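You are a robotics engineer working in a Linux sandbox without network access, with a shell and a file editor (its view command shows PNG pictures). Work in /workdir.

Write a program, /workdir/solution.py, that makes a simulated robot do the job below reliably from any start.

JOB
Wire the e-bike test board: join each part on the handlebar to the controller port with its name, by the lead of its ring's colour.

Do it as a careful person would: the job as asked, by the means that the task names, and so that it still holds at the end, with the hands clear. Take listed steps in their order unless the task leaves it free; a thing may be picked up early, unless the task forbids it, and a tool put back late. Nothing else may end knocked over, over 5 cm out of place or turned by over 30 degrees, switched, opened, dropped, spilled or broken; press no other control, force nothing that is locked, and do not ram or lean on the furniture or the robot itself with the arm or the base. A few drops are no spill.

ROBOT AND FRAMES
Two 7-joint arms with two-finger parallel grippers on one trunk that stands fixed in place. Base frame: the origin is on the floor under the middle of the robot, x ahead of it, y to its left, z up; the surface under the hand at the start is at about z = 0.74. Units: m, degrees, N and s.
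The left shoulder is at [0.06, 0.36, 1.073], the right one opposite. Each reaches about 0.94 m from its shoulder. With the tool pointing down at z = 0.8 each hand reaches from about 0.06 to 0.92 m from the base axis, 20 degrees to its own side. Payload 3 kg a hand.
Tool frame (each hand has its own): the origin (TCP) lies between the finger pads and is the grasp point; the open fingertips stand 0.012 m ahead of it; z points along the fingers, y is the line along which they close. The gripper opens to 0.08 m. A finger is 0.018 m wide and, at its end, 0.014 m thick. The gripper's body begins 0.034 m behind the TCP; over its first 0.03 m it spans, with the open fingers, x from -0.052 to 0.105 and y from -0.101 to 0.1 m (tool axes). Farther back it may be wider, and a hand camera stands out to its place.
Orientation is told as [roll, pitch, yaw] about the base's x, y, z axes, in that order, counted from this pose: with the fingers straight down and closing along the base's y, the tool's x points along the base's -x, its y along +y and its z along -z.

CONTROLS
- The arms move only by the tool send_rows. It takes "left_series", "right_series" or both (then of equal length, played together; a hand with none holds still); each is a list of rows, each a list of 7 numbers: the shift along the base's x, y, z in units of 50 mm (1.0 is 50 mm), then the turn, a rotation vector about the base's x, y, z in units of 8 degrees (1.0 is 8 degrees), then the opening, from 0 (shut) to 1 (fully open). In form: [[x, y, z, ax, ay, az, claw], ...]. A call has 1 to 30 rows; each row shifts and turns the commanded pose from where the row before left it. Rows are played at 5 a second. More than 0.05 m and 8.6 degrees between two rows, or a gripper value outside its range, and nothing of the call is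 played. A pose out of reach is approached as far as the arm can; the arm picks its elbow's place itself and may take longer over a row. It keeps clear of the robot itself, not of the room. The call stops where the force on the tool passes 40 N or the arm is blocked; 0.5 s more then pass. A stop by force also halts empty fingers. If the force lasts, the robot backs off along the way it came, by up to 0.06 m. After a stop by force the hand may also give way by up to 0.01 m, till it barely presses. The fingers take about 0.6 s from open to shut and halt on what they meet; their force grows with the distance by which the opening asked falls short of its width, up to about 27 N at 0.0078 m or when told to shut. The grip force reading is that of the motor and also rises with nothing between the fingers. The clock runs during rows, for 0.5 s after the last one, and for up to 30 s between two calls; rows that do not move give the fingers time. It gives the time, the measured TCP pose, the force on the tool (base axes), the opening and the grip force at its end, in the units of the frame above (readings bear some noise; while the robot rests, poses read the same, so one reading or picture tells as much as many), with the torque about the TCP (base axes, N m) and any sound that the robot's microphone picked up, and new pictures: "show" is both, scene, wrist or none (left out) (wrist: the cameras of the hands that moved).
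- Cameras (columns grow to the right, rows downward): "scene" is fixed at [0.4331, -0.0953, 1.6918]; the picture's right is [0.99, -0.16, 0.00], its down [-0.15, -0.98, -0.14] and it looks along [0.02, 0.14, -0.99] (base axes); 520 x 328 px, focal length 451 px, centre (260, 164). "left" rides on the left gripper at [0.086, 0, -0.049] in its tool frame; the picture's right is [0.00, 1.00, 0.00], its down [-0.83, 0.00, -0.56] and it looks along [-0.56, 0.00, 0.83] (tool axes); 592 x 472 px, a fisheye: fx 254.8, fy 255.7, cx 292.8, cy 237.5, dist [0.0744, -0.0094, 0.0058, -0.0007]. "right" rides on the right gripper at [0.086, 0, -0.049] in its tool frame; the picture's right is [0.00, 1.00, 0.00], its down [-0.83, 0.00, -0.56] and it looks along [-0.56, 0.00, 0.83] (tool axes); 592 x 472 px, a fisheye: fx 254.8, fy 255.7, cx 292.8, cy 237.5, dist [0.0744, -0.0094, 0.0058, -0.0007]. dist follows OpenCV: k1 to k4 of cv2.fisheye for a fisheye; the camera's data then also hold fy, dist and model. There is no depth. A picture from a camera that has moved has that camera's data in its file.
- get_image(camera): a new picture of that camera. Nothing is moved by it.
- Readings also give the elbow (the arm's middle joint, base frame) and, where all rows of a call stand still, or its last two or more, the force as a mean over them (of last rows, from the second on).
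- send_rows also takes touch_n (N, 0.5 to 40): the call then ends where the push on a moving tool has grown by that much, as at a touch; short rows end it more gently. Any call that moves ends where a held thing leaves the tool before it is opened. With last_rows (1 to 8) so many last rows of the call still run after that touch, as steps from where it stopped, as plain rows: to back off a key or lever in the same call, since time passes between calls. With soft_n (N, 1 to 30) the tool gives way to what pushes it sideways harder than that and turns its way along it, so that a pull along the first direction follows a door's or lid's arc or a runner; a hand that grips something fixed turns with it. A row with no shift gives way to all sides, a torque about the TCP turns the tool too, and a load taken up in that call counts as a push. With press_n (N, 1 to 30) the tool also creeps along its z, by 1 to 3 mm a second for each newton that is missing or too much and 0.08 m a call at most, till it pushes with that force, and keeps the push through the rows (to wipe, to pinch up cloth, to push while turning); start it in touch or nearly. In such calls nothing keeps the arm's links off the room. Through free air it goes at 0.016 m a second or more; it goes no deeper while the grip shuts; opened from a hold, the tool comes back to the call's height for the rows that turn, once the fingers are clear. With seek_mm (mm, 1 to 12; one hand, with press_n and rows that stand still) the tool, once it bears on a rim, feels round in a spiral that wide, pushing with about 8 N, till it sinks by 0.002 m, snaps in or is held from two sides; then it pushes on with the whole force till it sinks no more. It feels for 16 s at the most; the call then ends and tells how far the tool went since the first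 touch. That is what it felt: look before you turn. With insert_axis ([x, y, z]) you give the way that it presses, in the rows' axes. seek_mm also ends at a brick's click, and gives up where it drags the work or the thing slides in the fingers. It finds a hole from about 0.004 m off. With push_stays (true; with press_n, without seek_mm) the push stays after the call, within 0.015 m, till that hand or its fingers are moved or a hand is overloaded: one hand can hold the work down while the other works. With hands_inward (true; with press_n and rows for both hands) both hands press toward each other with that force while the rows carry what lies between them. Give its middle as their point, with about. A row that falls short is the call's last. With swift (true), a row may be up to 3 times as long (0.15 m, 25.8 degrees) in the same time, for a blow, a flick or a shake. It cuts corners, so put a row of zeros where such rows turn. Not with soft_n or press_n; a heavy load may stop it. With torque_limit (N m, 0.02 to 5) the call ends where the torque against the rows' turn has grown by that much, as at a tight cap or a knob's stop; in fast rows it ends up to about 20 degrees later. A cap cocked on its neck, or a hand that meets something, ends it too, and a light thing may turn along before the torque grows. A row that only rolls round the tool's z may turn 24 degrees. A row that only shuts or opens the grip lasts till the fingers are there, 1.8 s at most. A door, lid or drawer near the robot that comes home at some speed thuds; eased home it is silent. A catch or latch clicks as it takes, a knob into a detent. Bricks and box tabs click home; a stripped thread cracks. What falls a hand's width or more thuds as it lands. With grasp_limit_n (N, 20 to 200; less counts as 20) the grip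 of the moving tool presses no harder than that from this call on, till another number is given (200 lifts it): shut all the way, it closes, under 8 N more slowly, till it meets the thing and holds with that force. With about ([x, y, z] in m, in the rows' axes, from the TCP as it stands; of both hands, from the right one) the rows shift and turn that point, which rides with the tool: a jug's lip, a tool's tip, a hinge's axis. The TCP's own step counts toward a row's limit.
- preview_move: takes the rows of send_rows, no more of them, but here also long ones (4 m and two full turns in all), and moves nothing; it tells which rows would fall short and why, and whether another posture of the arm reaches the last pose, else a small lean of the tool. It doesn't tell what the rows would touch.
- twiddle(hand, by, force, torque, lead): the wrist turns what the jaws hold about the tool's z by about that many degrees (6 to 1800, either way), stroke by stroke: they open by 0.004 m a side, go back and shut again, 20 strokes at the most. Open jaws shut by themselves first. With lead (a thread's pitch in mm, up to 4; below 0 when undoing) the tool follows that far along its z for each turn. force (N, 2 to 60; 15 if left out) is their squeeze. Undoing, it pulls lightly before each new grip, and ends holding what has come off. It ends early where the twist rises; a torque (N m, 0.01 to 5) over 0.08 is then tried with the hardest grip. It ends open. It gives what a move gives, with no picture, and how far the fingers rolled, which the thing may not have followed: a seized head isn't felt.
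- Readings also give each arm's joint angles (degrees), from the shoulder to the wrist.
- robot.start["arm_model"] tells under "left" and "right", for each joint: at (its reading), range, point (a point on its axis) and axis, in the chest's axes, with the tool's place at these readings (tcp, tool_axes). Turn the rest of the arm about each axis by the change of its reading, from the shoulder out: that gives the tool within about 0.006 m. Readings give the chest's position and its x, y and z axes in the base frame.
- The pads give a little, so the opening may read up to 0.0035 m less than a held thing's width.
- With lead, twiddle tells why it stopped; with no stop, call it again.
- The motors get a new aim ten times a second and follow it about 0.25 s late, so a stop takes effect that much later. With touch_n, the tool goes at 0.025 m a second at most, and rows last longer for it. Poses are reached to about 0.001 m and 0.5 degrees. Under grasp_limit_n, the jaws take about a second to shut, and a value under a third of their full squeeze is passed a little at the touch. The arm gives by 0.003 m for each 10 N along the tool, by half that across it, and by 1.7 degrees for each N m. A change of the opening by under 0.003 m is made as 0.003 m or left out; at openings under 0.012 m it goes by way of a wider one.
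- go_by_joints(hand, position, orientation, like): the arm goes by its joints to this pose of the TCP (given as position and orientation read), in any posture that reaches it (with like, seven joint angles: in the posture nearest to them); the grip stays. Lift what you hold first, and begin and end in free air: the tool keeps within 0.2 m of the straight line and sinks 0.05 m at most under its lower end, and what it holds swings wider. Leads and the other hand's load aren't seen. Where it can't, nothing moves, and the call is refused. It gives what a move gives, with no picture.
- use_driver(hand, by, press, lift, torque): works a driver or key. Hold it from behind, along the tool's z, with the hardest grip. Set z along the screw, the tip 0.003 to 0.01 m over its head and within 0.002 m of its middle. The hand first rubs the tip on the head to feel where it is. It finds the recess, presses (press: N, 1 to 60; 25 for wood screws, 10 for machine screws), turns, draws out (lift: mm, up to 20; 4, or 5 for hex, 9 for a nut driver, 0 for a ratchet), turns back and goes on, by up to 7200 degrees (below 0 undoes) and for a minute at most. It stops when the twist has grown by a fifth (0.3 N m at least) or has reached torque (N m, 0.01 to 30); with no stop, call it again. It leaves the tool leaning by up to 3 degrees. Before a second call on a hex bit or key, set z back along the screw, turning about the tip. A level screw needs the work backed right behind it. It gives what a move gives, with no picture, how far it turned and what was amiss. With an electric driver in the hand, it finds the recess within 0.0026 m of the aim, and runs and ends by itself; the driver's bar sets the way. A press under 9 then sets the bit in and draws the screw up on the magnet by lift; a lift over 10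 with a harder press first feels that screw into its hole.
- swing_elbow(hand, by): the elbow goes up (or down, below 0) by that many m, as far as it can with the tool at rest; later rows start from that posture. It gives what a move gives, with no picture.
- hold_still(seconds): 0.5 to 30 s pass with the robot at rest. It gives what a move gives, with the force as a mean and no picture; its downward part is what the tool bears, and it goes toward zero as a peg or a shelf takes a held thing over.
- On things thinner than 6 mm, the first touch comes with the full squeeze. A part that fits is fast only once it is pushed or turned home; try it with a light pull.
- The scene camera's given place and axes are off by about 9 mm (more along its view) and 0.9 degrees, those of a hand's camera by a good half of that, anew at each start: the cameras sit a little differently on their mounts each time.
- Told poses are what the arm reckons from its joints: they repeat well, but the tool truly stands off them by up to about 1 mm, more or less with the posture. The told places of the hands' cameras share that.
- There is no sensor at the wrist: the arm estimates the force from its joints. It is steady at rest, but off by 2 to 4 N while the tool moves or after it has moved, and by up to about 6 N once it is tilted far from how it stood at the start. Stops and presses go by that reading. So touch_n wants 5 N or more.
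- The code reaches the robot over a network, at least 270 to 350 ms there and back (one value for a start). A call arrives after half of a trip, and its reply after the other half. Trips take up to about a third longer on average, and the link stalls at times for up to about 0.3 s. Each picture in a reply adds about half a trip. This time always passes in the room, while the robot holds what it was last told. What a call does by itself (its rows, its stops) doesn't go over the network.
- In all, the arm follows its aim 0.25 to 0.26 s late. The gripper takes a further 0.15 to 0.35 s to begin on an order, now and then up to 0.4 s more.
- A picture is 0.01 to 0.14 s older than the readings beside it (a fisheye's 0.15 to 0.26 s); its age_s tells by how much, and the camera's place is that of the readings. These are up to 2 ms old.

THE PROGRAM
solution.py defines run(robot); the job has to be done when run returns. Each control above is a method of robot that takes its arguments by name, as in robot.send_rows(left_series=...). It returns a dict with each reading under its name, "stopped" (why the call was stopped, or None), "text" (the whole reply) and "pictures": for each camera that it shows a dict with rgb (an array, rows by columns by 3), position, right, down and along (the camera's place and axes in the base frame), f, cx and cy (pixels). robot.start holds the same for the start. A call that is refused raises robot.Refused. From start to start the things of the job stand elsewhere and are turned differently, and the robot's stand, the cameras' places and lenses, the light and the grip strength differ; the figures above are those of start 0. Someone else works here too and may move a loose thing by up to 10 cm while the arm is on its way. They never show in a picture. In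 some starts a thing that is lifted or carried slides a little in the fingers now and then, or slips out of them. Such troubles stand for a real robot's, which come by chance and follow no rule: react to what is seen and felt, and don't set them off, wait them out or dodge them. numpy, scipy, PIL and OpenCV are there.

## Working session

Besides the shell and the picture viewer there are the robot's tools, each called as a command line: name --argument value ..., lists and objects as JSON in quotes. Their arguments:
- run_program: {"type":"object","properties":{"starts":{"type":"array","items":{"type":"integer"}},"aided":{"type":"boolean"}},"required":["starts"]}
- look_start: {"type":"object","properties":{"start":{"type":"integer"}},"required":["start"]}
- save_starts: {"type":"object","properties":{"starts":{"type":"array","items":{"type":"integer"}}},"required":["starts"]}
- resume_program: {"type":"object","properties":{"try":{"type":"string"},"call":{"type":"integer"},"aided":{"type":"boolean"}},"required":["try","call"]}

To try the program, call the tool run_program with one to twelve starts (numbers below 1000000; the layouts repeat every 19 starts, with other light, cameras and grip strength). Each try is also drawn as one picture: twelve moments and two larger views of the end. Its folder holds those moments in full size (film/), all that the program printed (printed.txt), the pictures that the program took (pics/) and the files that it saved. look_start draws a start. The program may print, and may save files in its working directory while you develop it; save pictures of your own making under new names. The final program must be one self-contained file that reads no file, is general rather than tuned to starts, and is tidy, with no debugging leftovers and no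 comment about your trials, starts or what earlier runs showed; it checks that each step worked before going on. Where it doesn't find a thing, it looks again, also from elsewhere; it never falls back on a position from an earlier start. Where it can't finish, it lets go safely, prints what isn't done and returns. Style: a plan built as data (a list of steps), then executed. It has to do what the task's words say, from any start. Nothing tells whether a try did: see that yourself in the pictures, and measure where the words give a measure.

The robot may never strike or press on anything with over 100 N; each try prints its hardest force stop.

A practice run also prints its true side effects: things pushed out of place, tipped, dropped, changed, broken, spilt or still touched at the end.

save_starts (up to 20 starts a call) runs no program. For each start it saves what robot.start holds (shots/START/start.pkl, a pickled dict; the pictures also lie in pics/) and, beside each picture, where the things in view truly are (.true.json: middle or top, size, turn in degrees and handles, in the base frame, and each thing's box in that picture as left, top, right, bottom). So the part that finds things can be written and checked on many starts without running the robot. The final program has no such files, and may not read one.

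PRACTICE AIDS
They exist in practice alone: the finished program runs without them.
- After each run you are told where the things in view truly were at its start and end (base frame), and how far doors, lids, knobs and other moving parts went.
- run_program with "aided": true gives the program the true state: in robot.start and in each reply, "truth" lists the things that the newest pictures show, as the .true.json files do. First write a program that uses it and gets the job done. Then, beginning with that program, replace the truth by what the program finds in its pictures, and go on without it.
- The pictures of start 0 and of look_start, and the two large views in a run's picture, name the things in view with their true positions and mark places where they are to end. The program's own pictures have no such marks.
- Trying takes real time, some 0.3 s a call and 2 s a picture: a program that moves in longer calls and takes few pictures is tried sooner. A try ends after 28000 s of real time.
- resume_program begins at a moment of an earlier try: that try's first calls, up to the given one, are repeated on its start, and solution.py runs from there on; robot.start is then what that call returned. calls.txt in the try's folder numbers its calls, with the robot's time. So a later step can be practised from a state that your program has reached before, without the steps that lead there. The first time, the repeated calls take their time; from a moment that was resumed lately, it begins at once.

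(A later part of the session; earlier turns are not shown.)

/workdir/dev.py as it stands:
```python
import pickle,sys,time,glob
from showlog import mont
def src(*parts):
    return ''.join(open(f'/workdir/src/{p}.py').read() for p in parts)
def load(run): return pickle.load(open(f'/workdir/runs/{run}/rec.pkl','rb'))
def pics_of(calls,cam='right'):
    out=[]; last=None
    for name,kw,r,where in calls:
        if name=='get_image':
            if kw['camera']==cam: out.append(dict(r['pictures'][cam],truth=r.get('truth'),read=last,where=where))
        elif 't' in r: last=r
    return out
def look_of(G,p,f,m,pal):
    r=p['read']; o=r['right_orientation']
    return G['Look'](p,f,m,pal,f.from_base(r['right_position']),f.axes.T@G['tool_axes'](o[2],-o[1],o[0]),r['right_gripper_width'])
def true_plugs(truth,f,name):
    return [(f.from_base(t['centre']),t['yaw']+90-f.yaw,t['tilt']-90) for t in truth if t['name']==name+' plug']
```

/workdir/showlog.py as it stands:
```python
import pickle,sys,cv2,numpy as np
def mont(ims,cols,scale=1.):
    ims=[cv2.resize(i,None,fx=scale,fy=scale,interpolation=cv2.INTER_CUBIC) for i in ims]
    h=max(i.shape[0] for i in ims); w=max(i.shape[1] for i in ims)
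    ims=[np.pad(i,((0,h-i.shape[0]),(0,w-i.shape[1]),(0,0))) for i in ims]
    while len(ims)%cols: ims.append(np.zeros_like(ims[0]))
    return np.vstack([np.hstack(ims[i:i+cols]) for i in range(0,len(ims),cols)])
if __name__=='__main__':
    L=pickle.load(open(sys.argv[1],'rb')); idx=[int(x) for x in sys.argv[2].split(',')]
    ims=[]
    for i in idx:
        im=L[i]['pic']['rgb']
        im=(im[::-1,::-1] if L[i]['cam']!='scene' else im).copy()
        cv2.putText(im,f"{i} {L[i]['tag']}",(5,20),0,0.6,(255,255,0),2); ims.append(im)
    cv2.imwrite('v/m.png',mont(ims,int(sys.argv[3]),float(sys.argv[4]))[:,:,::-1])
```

run_program --starts '[212,213,214,215,216,217,218,219,221,233,234,236]' --aided true

```text
start 212: the program ran to its end; ended at 1018 s after 419 calls; force stops 0; side effects: none; picture: runs/047_start212/film.png
truly, at the start (base frame, m): orange lead middle [0.577, -0.081, 0.743]; orange plug middle [0.448, 0.042, 0.746], turned 46.0 degrees; orange plug middle [0.705, -0.204, 0.746], turned -134.0 degrees; yellow lead middle [0.633, 0.019, 0.743]; yellow plug middle [0.511, 0.149, 0.746], turned 43.0 degrees; yellow plug middle [0.755, -0.11, 0.746], turned -137.0 degrees; green lead middle [0.509, -0.049, 0.743]; green plug middle [0.381, 0.074, 0.746], turned 46.0 degrees; green plug middle [0.637, -0.172, 0.746], turned -134.0 degrees; blue lead middle [0.53, -0.009, 0.743]; blue plug middle [0.406, 0.119, 0.746], turned 44.0 degrees; blue plug middle [0.654, -0.137, 0.746], turned -136.0 degrees; red lead middle [0.68, -0.077, 0.743]; red plug middle [0.586, 0.074, 0.747], turned 34.0 degrees; red plug middle [0.776, -0.228, 0.746], turned -146.0 degrees
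truly, at the end (base frame, m): orange lead middle [0.511, 0.086, 0.799]; orange plug middle [0.536, 0.218, 0.835], turned -45.0 degrees; orange plug middle [0.605, 0.075, 0.78], turned -45.0 degrees; yellow lead middle [0.542, 0.049, 0.797]; yellow plug middle [0.603, 0.15, 0.835], turned -45.0 degrees; yellow plug middle [0.577, 0.103, 0.779], turned -45.0 degrees; green lead middle [0.651, -0.038, 0.795]; green plug middle [0.67, 0.083, 0.835], turned -45.0 degrees; green plug middle [0.69, -0.01, 0.78], turned -45.0 degrees; blue lead middle [0.631, -0.039, 0.786]; blue plug middle [0.737, 0.016, 0.835], turned -45.0 degrees; blue plug middle [0.633, 0.046, 0.78], turned -45.0 degrees; red lead middle [0.676, -0.081, 0.793]; red plug middle [0.662, 0.018, 0.78], turned -45.0 degrees; red plug middle [0.805, -0.051, 0.835], turned -45.0 degrees
Setback with the red lead (plug_in): the plug has shifted too far in the fingers.
All five leads are wired.
real s 1980 cpu 84 sim 1017.4

start 213: the program ran to its end; ended at 796 s after 350 calls; force stops 0; side effects: none; picture: runs/047_start213/film.png
truly, at the start (base frame, m): orange lead middle [0.553, -0.062, 0.743]; orange plug middle [0.428, 0.063, 0.746], turned 45.0 degrees; orange plug middle [0.679, -0.188, 0.746], turned -135.0 degrees; yellow lead middle [0.574, 0.039, 0.744]; yellow plug middle [0.459, 0.162, 0.746], turned 58.0 degrees; yellow plug middle [0.591, -0.121, 0.747], turned 165.0 degrees; green lead middle [0.495, -0.077, 0.743]; green plug middle [0.369, 0.049, 0.746], turned 45.0 degrees; green plug middle [0.621, -0.202, 0.746], turned -135.0 degrees; blue lead middle [0.546, -0.013, 0.743]; blue plug middle [0.42, 0.113, 0.746], turned 45.0 degrees; blue plug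 middle [0.672, -0.138, 0.746], turned -135.0 degrees; red lead middle [0.654, -0.021, 0.743]; red plug middle [0.541, 0.116, 0.747], turned 36.0 degrees; red plug middle [0.782, -0.144, 0.746], turned -130.0 degrees
truly, at the end (base frame, m): orange lead middle [0.511, 0.085, 0.803]; orange plug middle [0.536, 0.218, 0.835], turned -45.0 degrees; orange plug middle [0.605, 0.075, 0.78], turned -45.0 degrees; yellow lead middle [0.541, 0.05, 0.799]; yellow plug middle [0.603, 0.15, 0.835], turned -45.0 degrees; yellow plug middle [0.577, 0.103, 0.78], turned -44.0 degrees; green lead middle [0.65, -0.038, 0.795]; green plug middle [0.67, 0.083, 0.835], turned -45.0 degrees; green plug middle [0.69, -0.01, 0.78], turned -45.0 degrees; blue lead middle [0.63, -0.039, 0.786]; blue plug middle [0.737, 0.016, 0.835], turned -45.0 degrees; blue plug middle [0.633, 0.046, 0.78], turned -45.0 degrees; red lead middle [0.676, -0.081, 0.794]; red plug middle [0.804, -0.051, 0.835], turned -45.0 degrees; red plug middle [0.662, 0.018, 0.78], turned -45.0 degrees
All five leads are wired.
real s 1528 cpu 65 sim 795.8

start 214: the program ran to its end; ended at 968 s after 419 calls; force stops 0; side effects: none; picture: runs/047_start214/film.png
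truly, at the start (base frame, m): orange lead middle [0.521, -0.075, 0.744]; orange plug middle [0.375, 0.024, 0.746], turned 48.0 degrees; orange plug middle [0.674, -0.165, 0.746], turned -122.0 degrees; yellow lead middle [0.546, 0.006, 0.744]; yellow plug middle [0.397, 0.102, 0.746], turned 68.0 degrees; yellow plug middle [0.679, -0.112, 0.746], turned -133.0 degrees; green lead middle [0.397, -0.021, 0.743]; green plug middle [0.273, 0.106, 0.746], turned 44.0 degrees; green plug middle [0.521, -0.148, 0.746], turned -136.0 degrees; blue lead middle [0.466, -0.012, 0.743]; blue plug middle [0.334, 0.107, 0.747], turned 51.0 degrees; blue plug middle [0.587, -0.142, 0.747], turned -138.0 degrees; red lead middle [0.489, 0.05, 0.743]; red plug middle [0.382, 0.192, 0.746], turned 39.0 degrees; red plug middle [0.597, -0.091, 0.746], turned -143.0 degrees
truly, at the end (base frame, m): orange lead middle [0.393, 0.144, 0.794]; orange plug middle [0.43, 0.253, 0.835], turned 135.0 degrees; orange plug middle [0.499, 0.11, 0.78], turned 135.0 degrees; yellow lead middle [0.431, 0.088, 0.796]; yellow plug middle [0.497, 0.186, 0.835], turned -45.0 degrees; yellow plug middle [0.471, 0.138, 0.78], turned -45.0 degrees; green lead middle [0.551, -0.002, 0.793]; green plug middle [0.564, 0.119, 0.835], turned -45.0 degrees; green plug middle [0.584, 0.025, 0.78], turned -45.0 degrees; blue lead middle [0.525, -0.004, 0.786]; blue plug middle [0.631, 0.051, 0.835], turned -45.0 degrees; blue plug middle [0.527, 0.082, 0.78], turned -45.0 degrees; red lead middle [0.57, -0.046, 0.794]; red plug middle [0.698, -0.016, 0.835], turned -45.0 degrees; red plug middle [0.556, 0.053, 0.78], turned -45.0 degrees
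Setback with the green lead (take): no plug of it lies where the hand can take it.
All five leads are wired.
real s 1742 cpu 96 sim 967.3

start 215: the program ran to its end; ended at 836 s after 364 calls; force stops 0; side effects: none; picture: runs/047_start215/film.png
truly, at the start (base frame, m): orange lead middle [0.522, -0.062, 0.745]; orange plug middle [0.487, 0.108, 0.747], turned 4.0 degrees; orange plug middle [0.617, -0.206, 0.746], turned -135.0 degrees; yellow lead middle [0.488, 0.075, 0.743]; yellow plug middle [0.356, 0.195, 0.746], turned 47.0 degrees; yellow plug middle [0.618, -0.045, 0.746], turned -133.0 degrees; green lead middle [0.395, -0.034, 0.743]; green plug middle [0.273, 0.096, 0.746], turned 43.0 degrees; green plug middle [0.517, -0.164, 0.746], turned -137.0 degrees; blue lead middle [0.425, 0.015, 0.743]; blue plug middle [0.29, 0.13, 0.746], turned 49.0 degrees; blue plug middle [0.561, -0.099, 0.746], turned -130.0 degrees; red lead middle [0.5, -0.012, 0.743]; red plug middle [0.375, 0.114, 0.746], turned 45.0 degrees; red plug middle [0.625, -0.138, 0.746], turned -135.0 degrees
truly, at the end (base frame, m): orange lead middle [0.404, 0.121, 0.802]; orange plug middle [0.43, 0.253, 0.835], turned -45.0 degrees; orange plug middle [0.499, 0.11, 0.78], turned -45.0 degrees; yellow lead middle [0.435, 0.086, 0.798]; yellow plug middle [0.497, 0.186, 0.835], turned -45.0 degrees; yellow plug middle [0.471, 0.138, 0.78], turned -45.0 degrees; green lead middle [0.544, -0.003, 0.796]; green plug middle [0.564, 0.119, 0.835], turned -45.0 degrees; green plug middle [0.584, 0.025, 0.78], turned -45.0 degrees; blue lead middle [0.523, -0.002, 0.786]; blue plug middle [0.631, 0.051, 0.835], turned -45.0 degrees; blue plug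 middle [0.527, 0.082, 0.78], turned -45.0 degrees; red lead middle [0.57, -0.047, 0.794]; red plug middle [0.698, -0.016, 0.835], turned -45.0 degrees; red plug middle [0.556, 0.054, 0.78], turned -45.0 degrees
All five leads are wired.
real s 1616 cpu 69 sim 836.2

start 216: the program ran to its end; ended at 878 s after 395 calls; force stops 0; side effects: none; picture: runs/047_start216/film.png
truly, at the start (base frame, m): orange lead middle [0.732, -0.111, 0.743]; orange plug middle [0.578, -0.022, 0.746], turned 57.0 degrees; orange plug middle [0.887, -0.197, 0.746], turned -120.0 degrees; yellow lead middle [0.66, 0.032, 0.743]; yellow plug middle [0.538, 0.161, 0.746], turned 44.0 degrees; yellow plug middle [0.784, -0.095, 0.746], turned -135.0 degrees; green lead middle [0.633, -0.108, 0.743]; green plug middle [0.5, 0.011, 0.746], turned 48.0 degrees; green plug middle [0.764, -0.227, 0.746], turned -132.0 degrees; blue lead middle [0.595, -0.017, 0.745]; blue plug middle [0.464, 0.103, 0.746], turned 48.0 degrees; blue plug middle [0.719, -0.144, 0.747], turned -137.0 degrees; red lead middle [0.718, -0.006, 0.743]; red plug middle [0.592, 0.119, 0.746], turned 46.0 degrees; red plug middle [0.843, -0.134, 0.746], turned -135.0 degrees
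truly, at the end (base frame, m): orange lead middle [0.58, 0.086, 0.8]; orange plug middle [0.606, 0.218, 0.835], turned -45.0 degrees; orange plug middle [0.676, 0.075, 0.78], turned -45.0 degrees; yellow lead middle [0.61, 0.05, 0.798]; yellow plug middle [0.674, 0.15, 0.835], turned -45.0 degrees; yellow plug middle [0.648, 0.103, 0.78], turned -45.0 degrees; green lead middle [0.723, -0.038, 0.796]; green plug middle [0.741, 0.083, 0.835], turned -45.0 degrees; green plug middle [0.761, -0.01, 0.78], turned -45.0 degrees; blue lead middle [0.701, -0.039, 0.786]; blue plug middle [0.808, 0.016, 0.835], turned -45.0 degrees; blue plug middle [0.704, 0.046, 0.78], turned -45.0 degrees; red lead middle [0.746, -0.081, 0.794]; red plug middle [0.875, -0.051, 0.835], turned -45.0 degrees; red plug middle [0.732, 0.018, 0.78], turned -45.0 degrees
All five leads are wired.
real s 1602 cpu 85 sim 877.4

start 217: the program ran to its end; ended at 967 s after 425 calls; force stops 0; side effects: none; picture: runs/047_start217/film.png
truly, at the start (base frame, m): orange lead middle [0.524, -0.107, 0.743]; orange plug middle [0.396, 0.017, 0.746], turned 46.0 degrees; orange plug middle [0.652, -0.231, 0.746], turned -134.0 degrees; yellow lead middle [0.574, 0.004, 0.743]; yellow plug middle [0.443, 0.123, 0.746], turned 48.0 degrees; yellow plug middle [0.706, -0.116, 0.746], turned -132.0 degrees; green lead middle [0.423, -0.041, 0.743]; green plug middle [0.292, 0.079, 0.746], turned 48.0 degrees; green plug middle [0.554, -0.161, 0.746], turned -132.0 degrees; blue lead middle [0.465, -0.013, 0.743]; blue plug middle [0.342, 0.115, 0.746], turned 44.0 degrees; blue plug middle [0.588, -0.142, 0.746], turned -136.0 degrees; red lead middle [0.539, -0.038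, 0.743]; red plug middle [0.421, 0.095, 0.746], turned 42.0 degrees; red plug middle [0.657, -0.171, 0.746], turned -138.0 degrees
truly, at the end (base frame, m): orange lead middle [0.442, 0.083, 0.809]; orange plug middle [0.465, 0.218, 0.835], turned -45.0 degrees; orange plug middle [0.534, 0.075, 0.78], turned -45.0 degrees; yellow lead middle [0.469, 0.052, 0.791]; yellow plug middle [0.532, 0.15, 0.835], turned -45.0 degrees; yellow plug middle [0.506, 0.103, 0.78], turned -45.0 degrees; green lead middle [0.584, -0.038, 0.795]; green plug middle [0.599, 0.083, 0.835], turned -45.0 degrees; green plug middle [0.619, -0.01, 0.78], turned -45.0 degrees; blue lead middle [0.56, -0.039, 0.787]; blue plug middle [0.667, 0.016, 0.835], turned -45.0 degrees; blue plug middle [0.563, 0.046, 0.78], turned -45.0 degrees; red lead middle [0.605, -0.082, 0.795]; red plug middle [0.734, -0.051, 0.835], turned -45.0 degrees; red plug middle [0.591, 0.018, 0.78], turned -45.0 degrees
Setback with the yellow lead (take): a finger came down on something.
Setback with the yellow lead (take): a finger came down on something.
All five leads are wired.
real s 1792 cpu 106 sim 967.0

start 218: the program ran to its end; ended at 1191 s after 614 calls; force stops 0; side effects: none; picture: runs/047_start218/film.png
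truly, at the start (base frame, m): orange lead middle [0.591, -0.058, 0.743]; orange plug middle [0.488, 0.087, 0.747], turned 33.0 degrees; orange plug middle [0.696, -0.201, 0.746], turned -144.0 degrees; yellow lead middle [0.53, 0.035, 0.743]; yellow plug middle [0.41, 0.165, 0.746], turned 42.0 degrees; yellow plug middle [0.651, -0.095, 0.746], turned -137.0 degrees; green lead middle [0.471, -0.098, 0.743]; green plug middle [0.34, 0.022, 0.746], turned 47.0 degrees; green plug middle [0.601, -0.219, 0.746], turned -133.0 degrees; blue lead middle [0.494, -0.044, 0.743]; blue plug middle [0.371, 0.084, 0.746], turned 44.0 degrees; blue plug middle [0.618, -0.172, 0.746], turned -136.0 degrees; red lead middle [0.511, -0.012, 0.743]; red plug middle [0.387, 0.116, 0.746], turned 44.0 degrees; red plug middle [0.635, -0.139, 0.746], turned -136.0 degrees
truly, at the end (base frame, m): orange lead middle [0.62, -0.109, 0.743]; orange plug middle [0.514, 0.033, 0.747], turned 34.0 degrees; orange plug middle [0.737, -0.243, 0.747], turned -136.0 degrees; yellow lead middle [0.469, 0.052, 0.792]; yellow plug middle [0.532, 0.15, 0.835], turned -45.0 degrees; yellow plug middle [0.506, 0.103, 0.78], turned -45.0 degrees; green lead middle [0.566, -0.037, 0.796]; green plug middle [0.599, 0.083, 0.835], turned -45.0 degrees; green plug middle [0.619, -0.01, 0.78], turned -45.0 degrees; blue lead middle [0.568, -0.038, 0.777]; blue plug middle [0.667, 0.016, 0.835], turned -45.0 degrees; blue plug middle [0.563, 0.046, 0.78], turned -45.0 degrees; red lead middle [0.511, -0.012, 0.743]; red plug middle [0.387, 0.116, 0.747], turned 44.0 degrees; red plug middle [0.634, -0.14, 0.747], turned -136.0 degrees
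Setback with the green lead (take): no plug of it lies where the hand can take it.
Setback with the orange lead (take): no plug of it lies where the hand can take it.
Setback with the orange lead (take): no plug of it lies where the hand can take it.
Setback with the orange lead (take): no plug of it lies where the hand can take it.
Setback with the orange lead (take): no plug of it lies where the hand can take it.
Setback with the orange lead (take): no plug of it lies where the hand can take it.
Setback with the orange lead (take): no plug of it lies where the hand can take it.
Setback with the red lead (take): no plug of it lies where the hand can take it.
Setback with the red lead (take): no plug of it lies where the hand can take it.
Setback with the red lead (take): no plug of it lies where the hand can take it.
Setback with the red lead (take): no plug of it lies where the hand can take it.
Setback with the red lead (take): no plug of it lies where the hand can take it.
Setback with the red lead (take): no plug of it lies where the hand can take it.
Not done: the leads orange, red.
real s 2052 cpu 104 sim 1191.2

start 219: the program ran to its end; ended at 1008 s after 436 calls; force stops 0; side effects: none; picture: runs/047_start219/film.png
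truly, at the start (base frame, m): orange lead middle [0.627, -0.129, 0.743]; orange plug middle [0.492, -0.012, 0.747], turned 52.0 degrees; orange plug middle [0.753, -0.254, 0.746], turned -136.0 degrees; yellow lead middle [0.611, 0.036, 0.743]; yellow plug middle [0.48, 0.156, 0.746], turned 48.0 degrees; yellow plug middle [0.743, -0.084, 0.746], turned -132.0 degrees; green lead middle [0.498, -0.048, 0.743]; green plug middle [0.369, 0.074, 0.746], turned 47.0 degrees; green plug middle [0.617, -0.179, 0.746], turned -142.0 degrees; blue lead middle [0.571, -0.09, 0.743]; blue plug middle [0.463, 0.051, 0.747], turned 37.0 degrees; blue plug middle [0.681, -0.23, 0.747], turned -144.0 degrees; red lead middle [0.551, 0.003, 0.743]; red plug middle [0.426, 0.13, 0.746], turned 44.0 degrees; red plug middle [0.676, -0.124, 0.746], turned -136.0 degrees
truly, at the end (base frame, m): orange lead middle [0.505, 0.089, 0.819]; orange plug middle [0.536, 0.218, 0.834], turned 136.0 degrees; orange plug middle [0.605, 0.075, 0.78], turned 135.0 degrees; yellow lead middle [0.537, 0.055, 0.787]; yellow plug middle [0.603, 0.15, 0.835], turned -45.0 degrees; yellow plug middle [0.577, 0.103, 0.78], turned -45.0 degrees; green lead middle [0.629, -0.026, 0.78]; green plug middle [0.67, 0.083, 0.835], turned -44.0 degrees; green plug middle [0.69, -0.01, 0.78], turned -45.0 degrees; blue lead middle [0.641, -0.037, 0.775]; blue plug middle [0.737, 0.016, 0.835], turned -45.0 degrees; blue plug middle [0.633, 0.046, 0.78], turned -45.0 degrees; red lead middle [0.677, -0.084, 0.795]; red plug middle [0.804, -0.051, 0.835], turned -45.0 degrees; red plug middle [0.662, 0.018, 0.78], turned -45.0 degrees
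All five leads are wired.
real s 1854 cpu 97 sim 1007.5

start 221: the program ran to its end; ended at 1112 s after 474 calls; force stops 0; side effects: none; picture: runs/047_start221/film.png
truly, at the start (base frame, m): orange lead middle [0.507, -0.099, 0.743]; orange plug middle [0.377, 0.022, 0.746], turned 47.0 degrees; orange plug middle [0.636, -0.221, 0.746], turned -133.0 degrees; yellow lead middle [0.525, 0.059, 0.746]; yellow plug middle [0.39, 0.173, 0.746], turned 46.0 degrees; yellow plug middle [0.676, -0.033, 0.758], turned -112.0 degrees; green lead middle [0.441, -0.067, 0.743]; green plug middle [0.316, 0.06, 0.746], turned 45.0 degrees; green plug middle [0.566, -0.193, 0.746], turned -135.0 degrees; blue lead middle [0.591, -0.024, 0.746]; blue plug middle [0.486, 0.119, 0.746], turned -149.0 degrees; blue plug middle [0.721, -0.144, 0.746], turned 52.0 degrees; red lead middle [0.557, -0.076, 0.743]; red plug middle [0.443, 0.061, 0.746], turned 40.0 degrees; red plug middle [0.672, -0.212, 0.746], turned -140.0 degrees
truly, at the end (base frame, m): orange lead middle [0.446, 0.083, 0.804]; orange plug middle [0.465, 0.218, 0.835], turned -46.0 degrees; orange plug middle [0.534, 0.075, 0.78], turned -45.0 degrees; yellow lead middle [0.491, 0.047, 0.801]; yellow plug middle [0.506, 0.103, 0.78], turned 135.0 degrees; yellow plug middle [0.532, 0.15, 0.835], turned 137.0 degrees; green lead middle [0.562, -0.027, 0.779]; green plug middle [0.599, 0.083, 0.835], turned -45.0 degrees; green plug middle [0.619, -0.01, 0.78], turned -46.0 degrees; blue lead middle [0.56, -0.041, 0.791]; blue plug middle [0.667, 0.016, 0.835], turned -44.0 degrees; blue plug middle [0.563, 0.046, 0.78], turned -46.0 degrees; red lead middle [0.606,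 -0.083, 0.797]; red plug middle [0.591, 0.018, 0.78], turned -45.0 degrees; red plug middle [0.734, -0.051, 0.835], turned -45.0 degrees
Setback with the yellow lead (take): the plug slipped out of the fingers.
Setback with the blue lead (plug_in): the plug has shifted too far in the fingers.
Setback with the red lead (plug_in): the plug has shifted too far in the fingers.
All five leads are wired.
real s 2192 cpu 114 sim 1112.0

start 233: the program ran to its end; ended at 941 s after 417 calls; force stops 0; side effects: none; picture: runs/047_start233/film.png
truly, at the start (base frame, m): orange lead middle [0.521, -0.075, 0.744]; orange plug middle [0.375, 0.024, 0.746], turned 48.0 degrees; orange plug middle [0.674, -0.165, 0.746], turned -122.0 degrees; yellow lead middle [0.546, 0.006, 0.744]; yellow plug middle [0.397, 0.102, 0.746], turned 68.0 degrees; yellow plug middle [0.679, -0.112, 0.746], turned -133.0 degrees; green lead middle [0.397, -0.021, 0.743]; green plug middle [0.273, 0.106, 0.746], turned 44.0 degrees; green plug middle [0.521, -0.148, 0.746], turned -136.0 degrees; blue lead middle [0.466, -0.012, 0.743]; blue plug middle [0.334, 0.107, 0.747], turned 51.0 degrees; blue plug middle [0.587, -0.142, 0.747], turned -138.0 degrees; red lead middle [0.489, 0.05, 0.743]; red plug middle [0.382, 0.192, 0.746], turned 39.0 degrees; red plug middle [0.597, -0.091, 0.746], turned -143.0 degrees
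truly, at the end (base frame, m): orange lead middle [0.404, 0.121, 0.8]; orange plug middle [0.43, 0.253, 0.835], turned -45.0 degrees; orange plug middle [0.499, 0.11, 0.78], turned -45.0 degrees; yellow lead middle [0.435, 0.085, 0.799]; yellow plug middle [0.497, 0.186, 0.835], turned -45.0 degrees; yellow plug middle [0.471, 0.138, 0.78], turned -45.0 degrees; green lead middle [0.549, -0.003, 0.795]; green plug middle [0.564, 0.119, 0.835], turned -45.0 degrees; green plug middle [0.584, 0.025, 0.78], turned -45.0 degrees; blue lead middle [0.525, -0.003, 0.785]; blue plug middle [0.631, 0.051, 0.835], turned -45.0 degrees; blue plug middle [0.527, 0.082, 0.78], turned -45.0 degrees; red lead middle [0.57, -0.047, 0.793]; red plug middle [0.698, -0.016, 0.835], turned -45.0 degrees; red plug middle [0.556, 0.054, 0.78], turned -45.0 degrees
Setback with the blue lead (take): no plug of it lies where the hand can take it.
All five leads are wired.
real s 1729 cpu 88 sim 940.5

start 234: the program ran to its end; ended at 813 s after 362 calls; force stops 0; side effects: none; picture: runs/047_start234/film.png
truly, at the start (base frame, m): orange lead middle [0.522, -0.062, 0.745]; orange plug middle [0.487, 0.108, 0.747], turned 4.0 degrees; orange plug middle [0.617, -0.206, 0.746], turned -135.0 degrees; yellow lead middle [0.488, 0.075, 0.743]; yellow plug middle [0.356, 0.195, 0.746], turned 47.0 degrees; yellow plug middle [0.618, -0.045, 0.746], turned -133.0 degrees; green lead middle [0.395, -0.034, 0.743]; green plug middle [0.273, 0.096, 0.746], turned 43.0 degrees; green plug middle [0.517, -0.164, 0.746], turned -137.0 degrees; blue lead middle [0.425, 0.015, 0.743]; blue plug middle [0.29, 0.13, 0.746], turned 49.0 degrees; blue plug middle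 [0.561, -0.099, 0.746], turned -130.0 degrees; red lead middle [0.5, -0.012, 0.743]; red plug middle [0.375, 0.114, 0.746], turned 45.0 degrees; red plug middle [0.625, -0.138, 0.746], turned -135.0 degrees
truly, at the end (base frame, m): orange lead middle [0.4, 0.123, 0.8]; orange plug middle [0.43, 0.253, 0.835], turned -45.0 degrees; orange plug middle [0.499, 0.11, 0.78], turned -45.0 degrees; yellow lead middle [0.433, 0.086, 0.799]; yellow plug middle [0.497, 0.186, 0.835], turned -45.0 degrees; yellow plug middle [0.471, 0.138, 0.78], turned -45.0 degrees; green lead middle [0.546, -0.003, 0.796]; green plug middle [0.564, 0.119, 0.835], turned -45.0 degrees; green plug middle [0.584, 0.025, 0.78], turned -45.0 degrees; blue lead middle [0.525, -0.004, 0.786]; blue plug middle [0.631, 0.051, 0.835], turned -45.0 degrees; blue plug middle [0.527, 0.082, 0.78], turned -45.0 degrees; red lead middle [0.57, -0.046, 0.794]; red plug middle [0.698, -0.016, 0.835], turned -45.0 degrees; red plug middle [0.556, 0.054, 0.78], turned -45.0 degrees
All five leads are wired.
real s 1554 cpu 65 sim 812.9

start 236: the program ran to its end; ended at 1120 s after 477 calls; force stops 0; side effects: none; picture: runs/047_start236/film.png
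truly, at the start (base frame, m): orange lead middle [0.524, -0.107, 0.743]; orange plug middle [0.396, 0.017, 0.746], turned 46.0 degrees; orange plug middle [0.652, -0.231, 0.746], turned -134.0 degrees; yellow lead middle [0.574, 0.004, 0.743]; yellow plug middle [0.443, 0.123, 0.746], turned 48.0 degrees; yellow plug middle [0.706, -0.116, 0.746], turned -132.0 degrees; green lead middle [0.423, -0.041, 0.743]; green plug middle [0.292, 0.079, 0.746], turned 48.0 degrees; green plug middle [0.554, -0.161, 0.746], turned -132.0 degrees; blue lead middle [0.465, -0.013, 0.743]; blue plug middle [0.342, 0.115, 0.746], turned 44.0 degrees; blue plug middle [0.588, -0.142, 0.746], turned -136.0 degrees; red lead middle [0.539, -0.038, 0.743]; red plug middle [0.421, 0.095, 0.746], turned 42.0 degrees; red plug middle [0.657, -0.171, 0.746], turned -138.0 degrees
truly, at the end (base frame, m): orange lead middle [0.436, 0.087, 0.8]; orange plug middle [0.465, 0.217, 0.835], turned -45.0 degrees; orange plug middle [0.534, 0.075, 0.78], turned -45.0 degrees; yellow lead middle [0.468, 0.053, 0.792]; yellow plug middle [0.532, 0.15, 0.835], turned -45.0 degrees; yellow plug middle [0.506, 0.103, 0.78], turned -45.0 degrees; green lead middle [0.582, -0.038, 0.793]; green plug middle [0.599, 0.083, 0.835], turned -45.0 degrees; green plug middle [0.619, -0.01, 0.78], turned -45.0 degrees; blue lead middle [0.56, -0.039, 0.786]; blue plug middle [0.667, 0.016, 0.835], turned -45.0 degrees; blue plug middle [0.563, 0.046, 0.78], turned -45.0 degrees; red lead middle [0.605, -0.082, 0.794]; red plug middle [0.734, -0.051, 0.835], turned -44.0 degrees; red plug middle [0.591, 0.018, 0.78], turned -45.0 degrees
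Setback with the green lead (take): no plug of it lies where the hand can take it.
All five leads are wired.
real s 2059 cpu 111 sim 1120.1
```

```bash
cd /workdir; python tl.py 047_start218 0 0 330 | grep -v "hold (" | cut -c1-170 | head -60; python - <<'E'
from dev import *
import cv2,numpy as np
st,calls,notes=load('047_start218')
ps=pics_of(calls)
cv2.imwrite('v/m.png',mont([p['rgb'][::-1,::-1] for p in ps[-3:]],3,0.9)[:,:,::-1])
E
```

```text
   names [1 0 4 2 3] 1.21
  #19 sv 02210  
#19 t30 take (3, 20.0) blue
  #27 sv 02221  found (-161,-124,6,179,0)0.79 (193,-129,6,-0,0)0.79 true (-163,-122,6,179,0) (193,-128,6,-1,0)
  #29 hover sq (187,-129,16,-0,20) o22 c0.0 fit (193,-129,6,-1,-1)0.69 true (193,-128,6,-1,0)
  t5.8  #44 seek 2 end-want (-0.5,1.1,-0.4) SNAP 2s
#48 t106 take (3, 28.0) blue
  #57 sv 02210  found (260,-122,6,15,0)0.73 true (260,-121,7,15,0)
  #59 hover sq (255,-125,16,15,28) o20 c0.2 fit (260,-121,6,15,-1)0.81 true (260,-121,7,15,0)
    #60 t133 send/pick (255,-124,18,16,28,0) F(-0,-1,3) w19.8  the force on the tool changed by as much as  
  #74 sv 02210  found (242,-138,6,13,0)0.76 true (241,-137,7,14,0)
  #76 hover sq (236,-139,16,13,28) o22 c0.0 fit (241,-137,6,14,-1)0.81 true (241,-137,7,14,0)
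  t6.6  #86 seek 8 end-want (-0.1,-0.9,1.2) SNAP 2s
#90 t194 take (2, 20.0) green
  #99 sv 02200  found (-139,-189,6,-177,0)0.82 (214,-175,6,2,0)0.68 true (-141,-188,6,-178,0) (214,-174,6,2,0)
  #101 hover sq (208,-175,16,2,20) o22 c0.0 fit (214,-174,6,2,-1)0.55 true (214,-174,6,2,0)
  column -15
  t6.5  #116 seek 4 end-want (0.3,0.3,-0.3) SNAP 2s
#120 t264 take (2, 28.0) green
  #129 sv 02000  found true (76,-260,-132,-114,-86)
  #137 sv 02000  found true (76,-260,-132,-114,-86)
  #145 sv 02000  found true (76,-260,-132,-114,-86)
  #154 sv 02000  
    #157 t338 send/withdraw (79,-44,49,90,20,-0) F(1,1,-0) w12.0  ['heard: pop']
  column -10
  t7.6  #172 seek 4 end-want (-0.3,-0.6,-0.5) SNAP 2s
#175 t384 take (2, 28.0) green
  #184 sv 02100  found (329,-116,6,18,0)0.86 true (329,-115,7,19,0)
  #186 hover sq (323,-118,16,18,28) o22 c0.0 fit (329,-115,6,19,-1)0.84 true (329,-115,7,19,0)
  t6.4  #196 seek 7 end-want (0.2,-0.4,0.1) SNAP 2s
#200 t435 take (1, 20.0) yellow
  #209 sv 02000  found (-190,-38,6,176,0)0.62 (163,-52,6,-2,0)0.53 true (-193,-37,7,177,0) (162,-51,7,-2,0)
  #211 hover pinch (163,-52,13,-2,0) o18 c1.6 fit (162,-51,6,-2,-1)0.65 true (162,-51,7,-2,0)
    #212 t464 send/pick (163,-51,17,-2,0,0) F(2,-1,3) w18.2  the force on the tool changed by as much as  
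  #226 sv 02000  found (320,-109,6,-3,0)0.61 (-31,-63,6,179,0)0.61 true (-33,-63,7,178,0) (320,-108,7,-4,0)
  #228 hover sq (314,-109,16,-3,20) o22 c0.0 fit (321,-109,6,-3,-1)0.87 true (320,-108,7,-4,0)
  t6.2  #243 seek 0 end-want (-0.1,-0.1,0.3) SNAP 2s
#247 t544 take (1, 28.0) yellow
  #255 sv 01000  found (178,-135,6,12,0)0.63 true (179,-134,7,12,0)
  #257 hover sq (173,-137,16,12,28) o22 c0.0 fit (179,-135,6,13,-1)0.69 true (179,-134,7,12,0)
  t6.8  #267 seek 6 end-want (0.0,-0.8,0.0) SNAP 2s
#271 t594 take (0, 20.0) orange
  #280 sv 00000  found true (-26,-57,7,169,0) (327,-94,7,-1,0)
  #288 sv 00001  found true (-26,-57,7,169,0) (327,-94,7,-1,0)
  #296 sv 00000  found true (-26,-57,7,169,0) (327,-94,7,-1,0)
  #305 sv 00000  
#305 t651 take (0, 20.0) orange
  #313 sv 00002  found true (-26,-57,7,169,0) (327,-94,7,-1,0)
  #321 sv 00000  found true (-26,-57,7,169,0) (327,-94,7,-1,0)
  #330 sv 00000  
#330 t696 take (0, 20.0) orange
```

View /workdir/v/m.png

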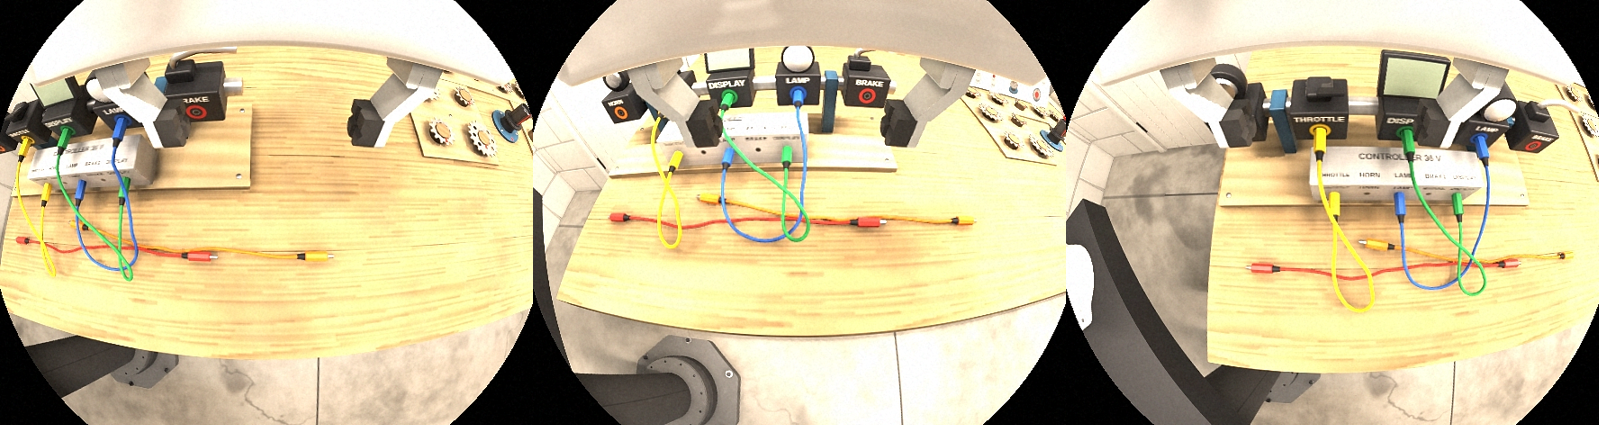

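```bash
cd /workdir; cat src/p3_read.py
```

```text
def inked_stretch(profile, gap):
    """The slice of a profile that holds its strongest run of ink; gaps shorter than `gap` are bridged."""
    inked = profile > 0.5 * (np.percentile(profile, 75) + profile.min())
    runs, count = ndimage.label(ndimage.binary_closing(np.pad(inked, gap), np.ones(gap))[gap:-gap])
    if not count:
        return slice(None)
    return ndimage.find_objects(runs)[np.argmax(ndimage.sum(profile, runs, range(1, count + 1)))][0]


def word_image(view, centre, half_width, half_height, ink_sign):
    """The word on an upright face, cut to its ink and scaled to a fixed size, and its width over its height."""
    step = 0.00025
    grey = view.sample(plane(centre, U, -Z, span(half_width, step), span(half_height, step))).mean(2)
    ink = ndimage.white_tophat(ink_sign * grey, size=(round(1.4 * half_height / step), round(half_height / step)))
    ink = ink[inked_stretch(ink.std(1), 2)]
    ink = ink[:, inked_stretch(np.sqrt((ink ** 2).mean(0)), 12)]
    word = cv2.resize(ink.astype(np.float32), (96, 16), interpolation=cv2.INTER_AREA)
    return cv2.GaussianBlur(word, (0, 0), 1.5), ink.shape[1] / ink.shape[0]


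def match_names(views):
    """For each part the index of the port that bears the same word, and how clearly this beats any swap."""
    parts = [[word_image(view, ring + 0.0185 * Z, 0.0275, 0.007, 1) for view in views] for ring in RINGS]
    ports = [[word_image(view, port + 0.018 * Z, 0.0195, 0.0055, -1) for view in views] for port in PORTS]

    def likeness(part, port):
        shape = cv2.matchTemplate(part[0][1:-1, 2:-2], port[0], cv2.TM_CCOEFF_NORMED).max()
        return shape - 0.5 * abs(math.log(part[1] / port[1]))

    table = np.array([[max(likeness(a, b) for a in part for b in port) for port in ports] for part in parts])
    order = optimize.linear_sum_assignment(-table)[1]
    chosen = table[:, order]
    gain = chosen.diagonal()[:, None] + chosen.diagonal() - chosen - chosen.T
    return order, gain[~np.eye(len(order), dtype=bool)].min()


class Palette:
    """Tells the leads' colours, which are those of the rings, from wood, grey and black."""
    HUES = {"red": 0, "orange": 25, "yellow": 50, "green": 130, "blue": 220, "purple": 290}

    def __init__(self, views):
        def median(points):
            return np.median(np.vstack([view.sample(points).reshape(-1, 3) for view in views]), 0)

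        self.white = median(plane(0.026 * Z, U, Z, span(0.09, 0.002), span(0.006, 0.002)))
        self.wood = median(plane(-0.06 * N, U, N, span(0.12, 0.003), span(0.04, 0.003)))
        circle = 0.0095 * np.array([[math.cos(a), 0.0, math.sin(a)] for a in np.arange(0, 6.28, 0.2)])
        rings = np.array([median((ring + circle)[None]) for ring in RINGS])
        self.tints = self.tint(rings)
        hues = cv2.cvtColor((rings / self.white).astype(np.float32)[None], cv2.COLOR_RGB2HSV)[0, :, 0]
        self.names = [min(self.HUES, key=lambda name: abs(wrap(self.HUES[name] - hue))) for hue in hues]

    def tint(self, rgb):
        """Chromaticity, with that of the wood at zero; very dark pixels tend there too."""
        balanced = (rgb + 0.02 * self.wood) / self.white
        wood = self.wood / self.white
        return (balanced / balanced.sum(-1, keepdims=True) - wood / wood.sum()).astype(np.float32)

    def chroma(self, rgb, lead):
        """How much of a lead's colour is in some pixels; grey and black have none."""
        return ((rgb / self.white) @ unit(self.tints[lead] - self.tint(self.white))).clip(0)

    def classify(self, rgb):
        """For each lead an image of how much of each pixel it covers, and one of how black the pixel is."""
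        smooth = cv2.GaussianBlur(rgb.astype(np.float32), (0, 0), 0.6)
        tint, grey = self.tint(smooth), self.tint(self.white)
        bases = np.clip(self.tints @ grey / (grey @ grey), 0, 1)[:, None] * grey
        nearness = tint @ unit(self.tints).T
        closest = nearness.argmax(2)
        brightness = smooth.max(2) / self.wood.max()
        lit, gloss = ramp(smooth.max(2), 14, 30), np.clip(brightness / 1.1, 1.0, 1.5)
        covers = []
        for lead, (pure, base) in enumerate(zip(self.tints, bases)):
            share = (tint - base) @ (pure - base) / ((pure - base) @ (pure - base))
            covers.append((ramp(share * gloss, 0.2, 0.7) * (closest == lead) * lit).astype(np.float32))
        return covers, ramp(brightness, 0.75, 0.35).astype(np.float32)
```

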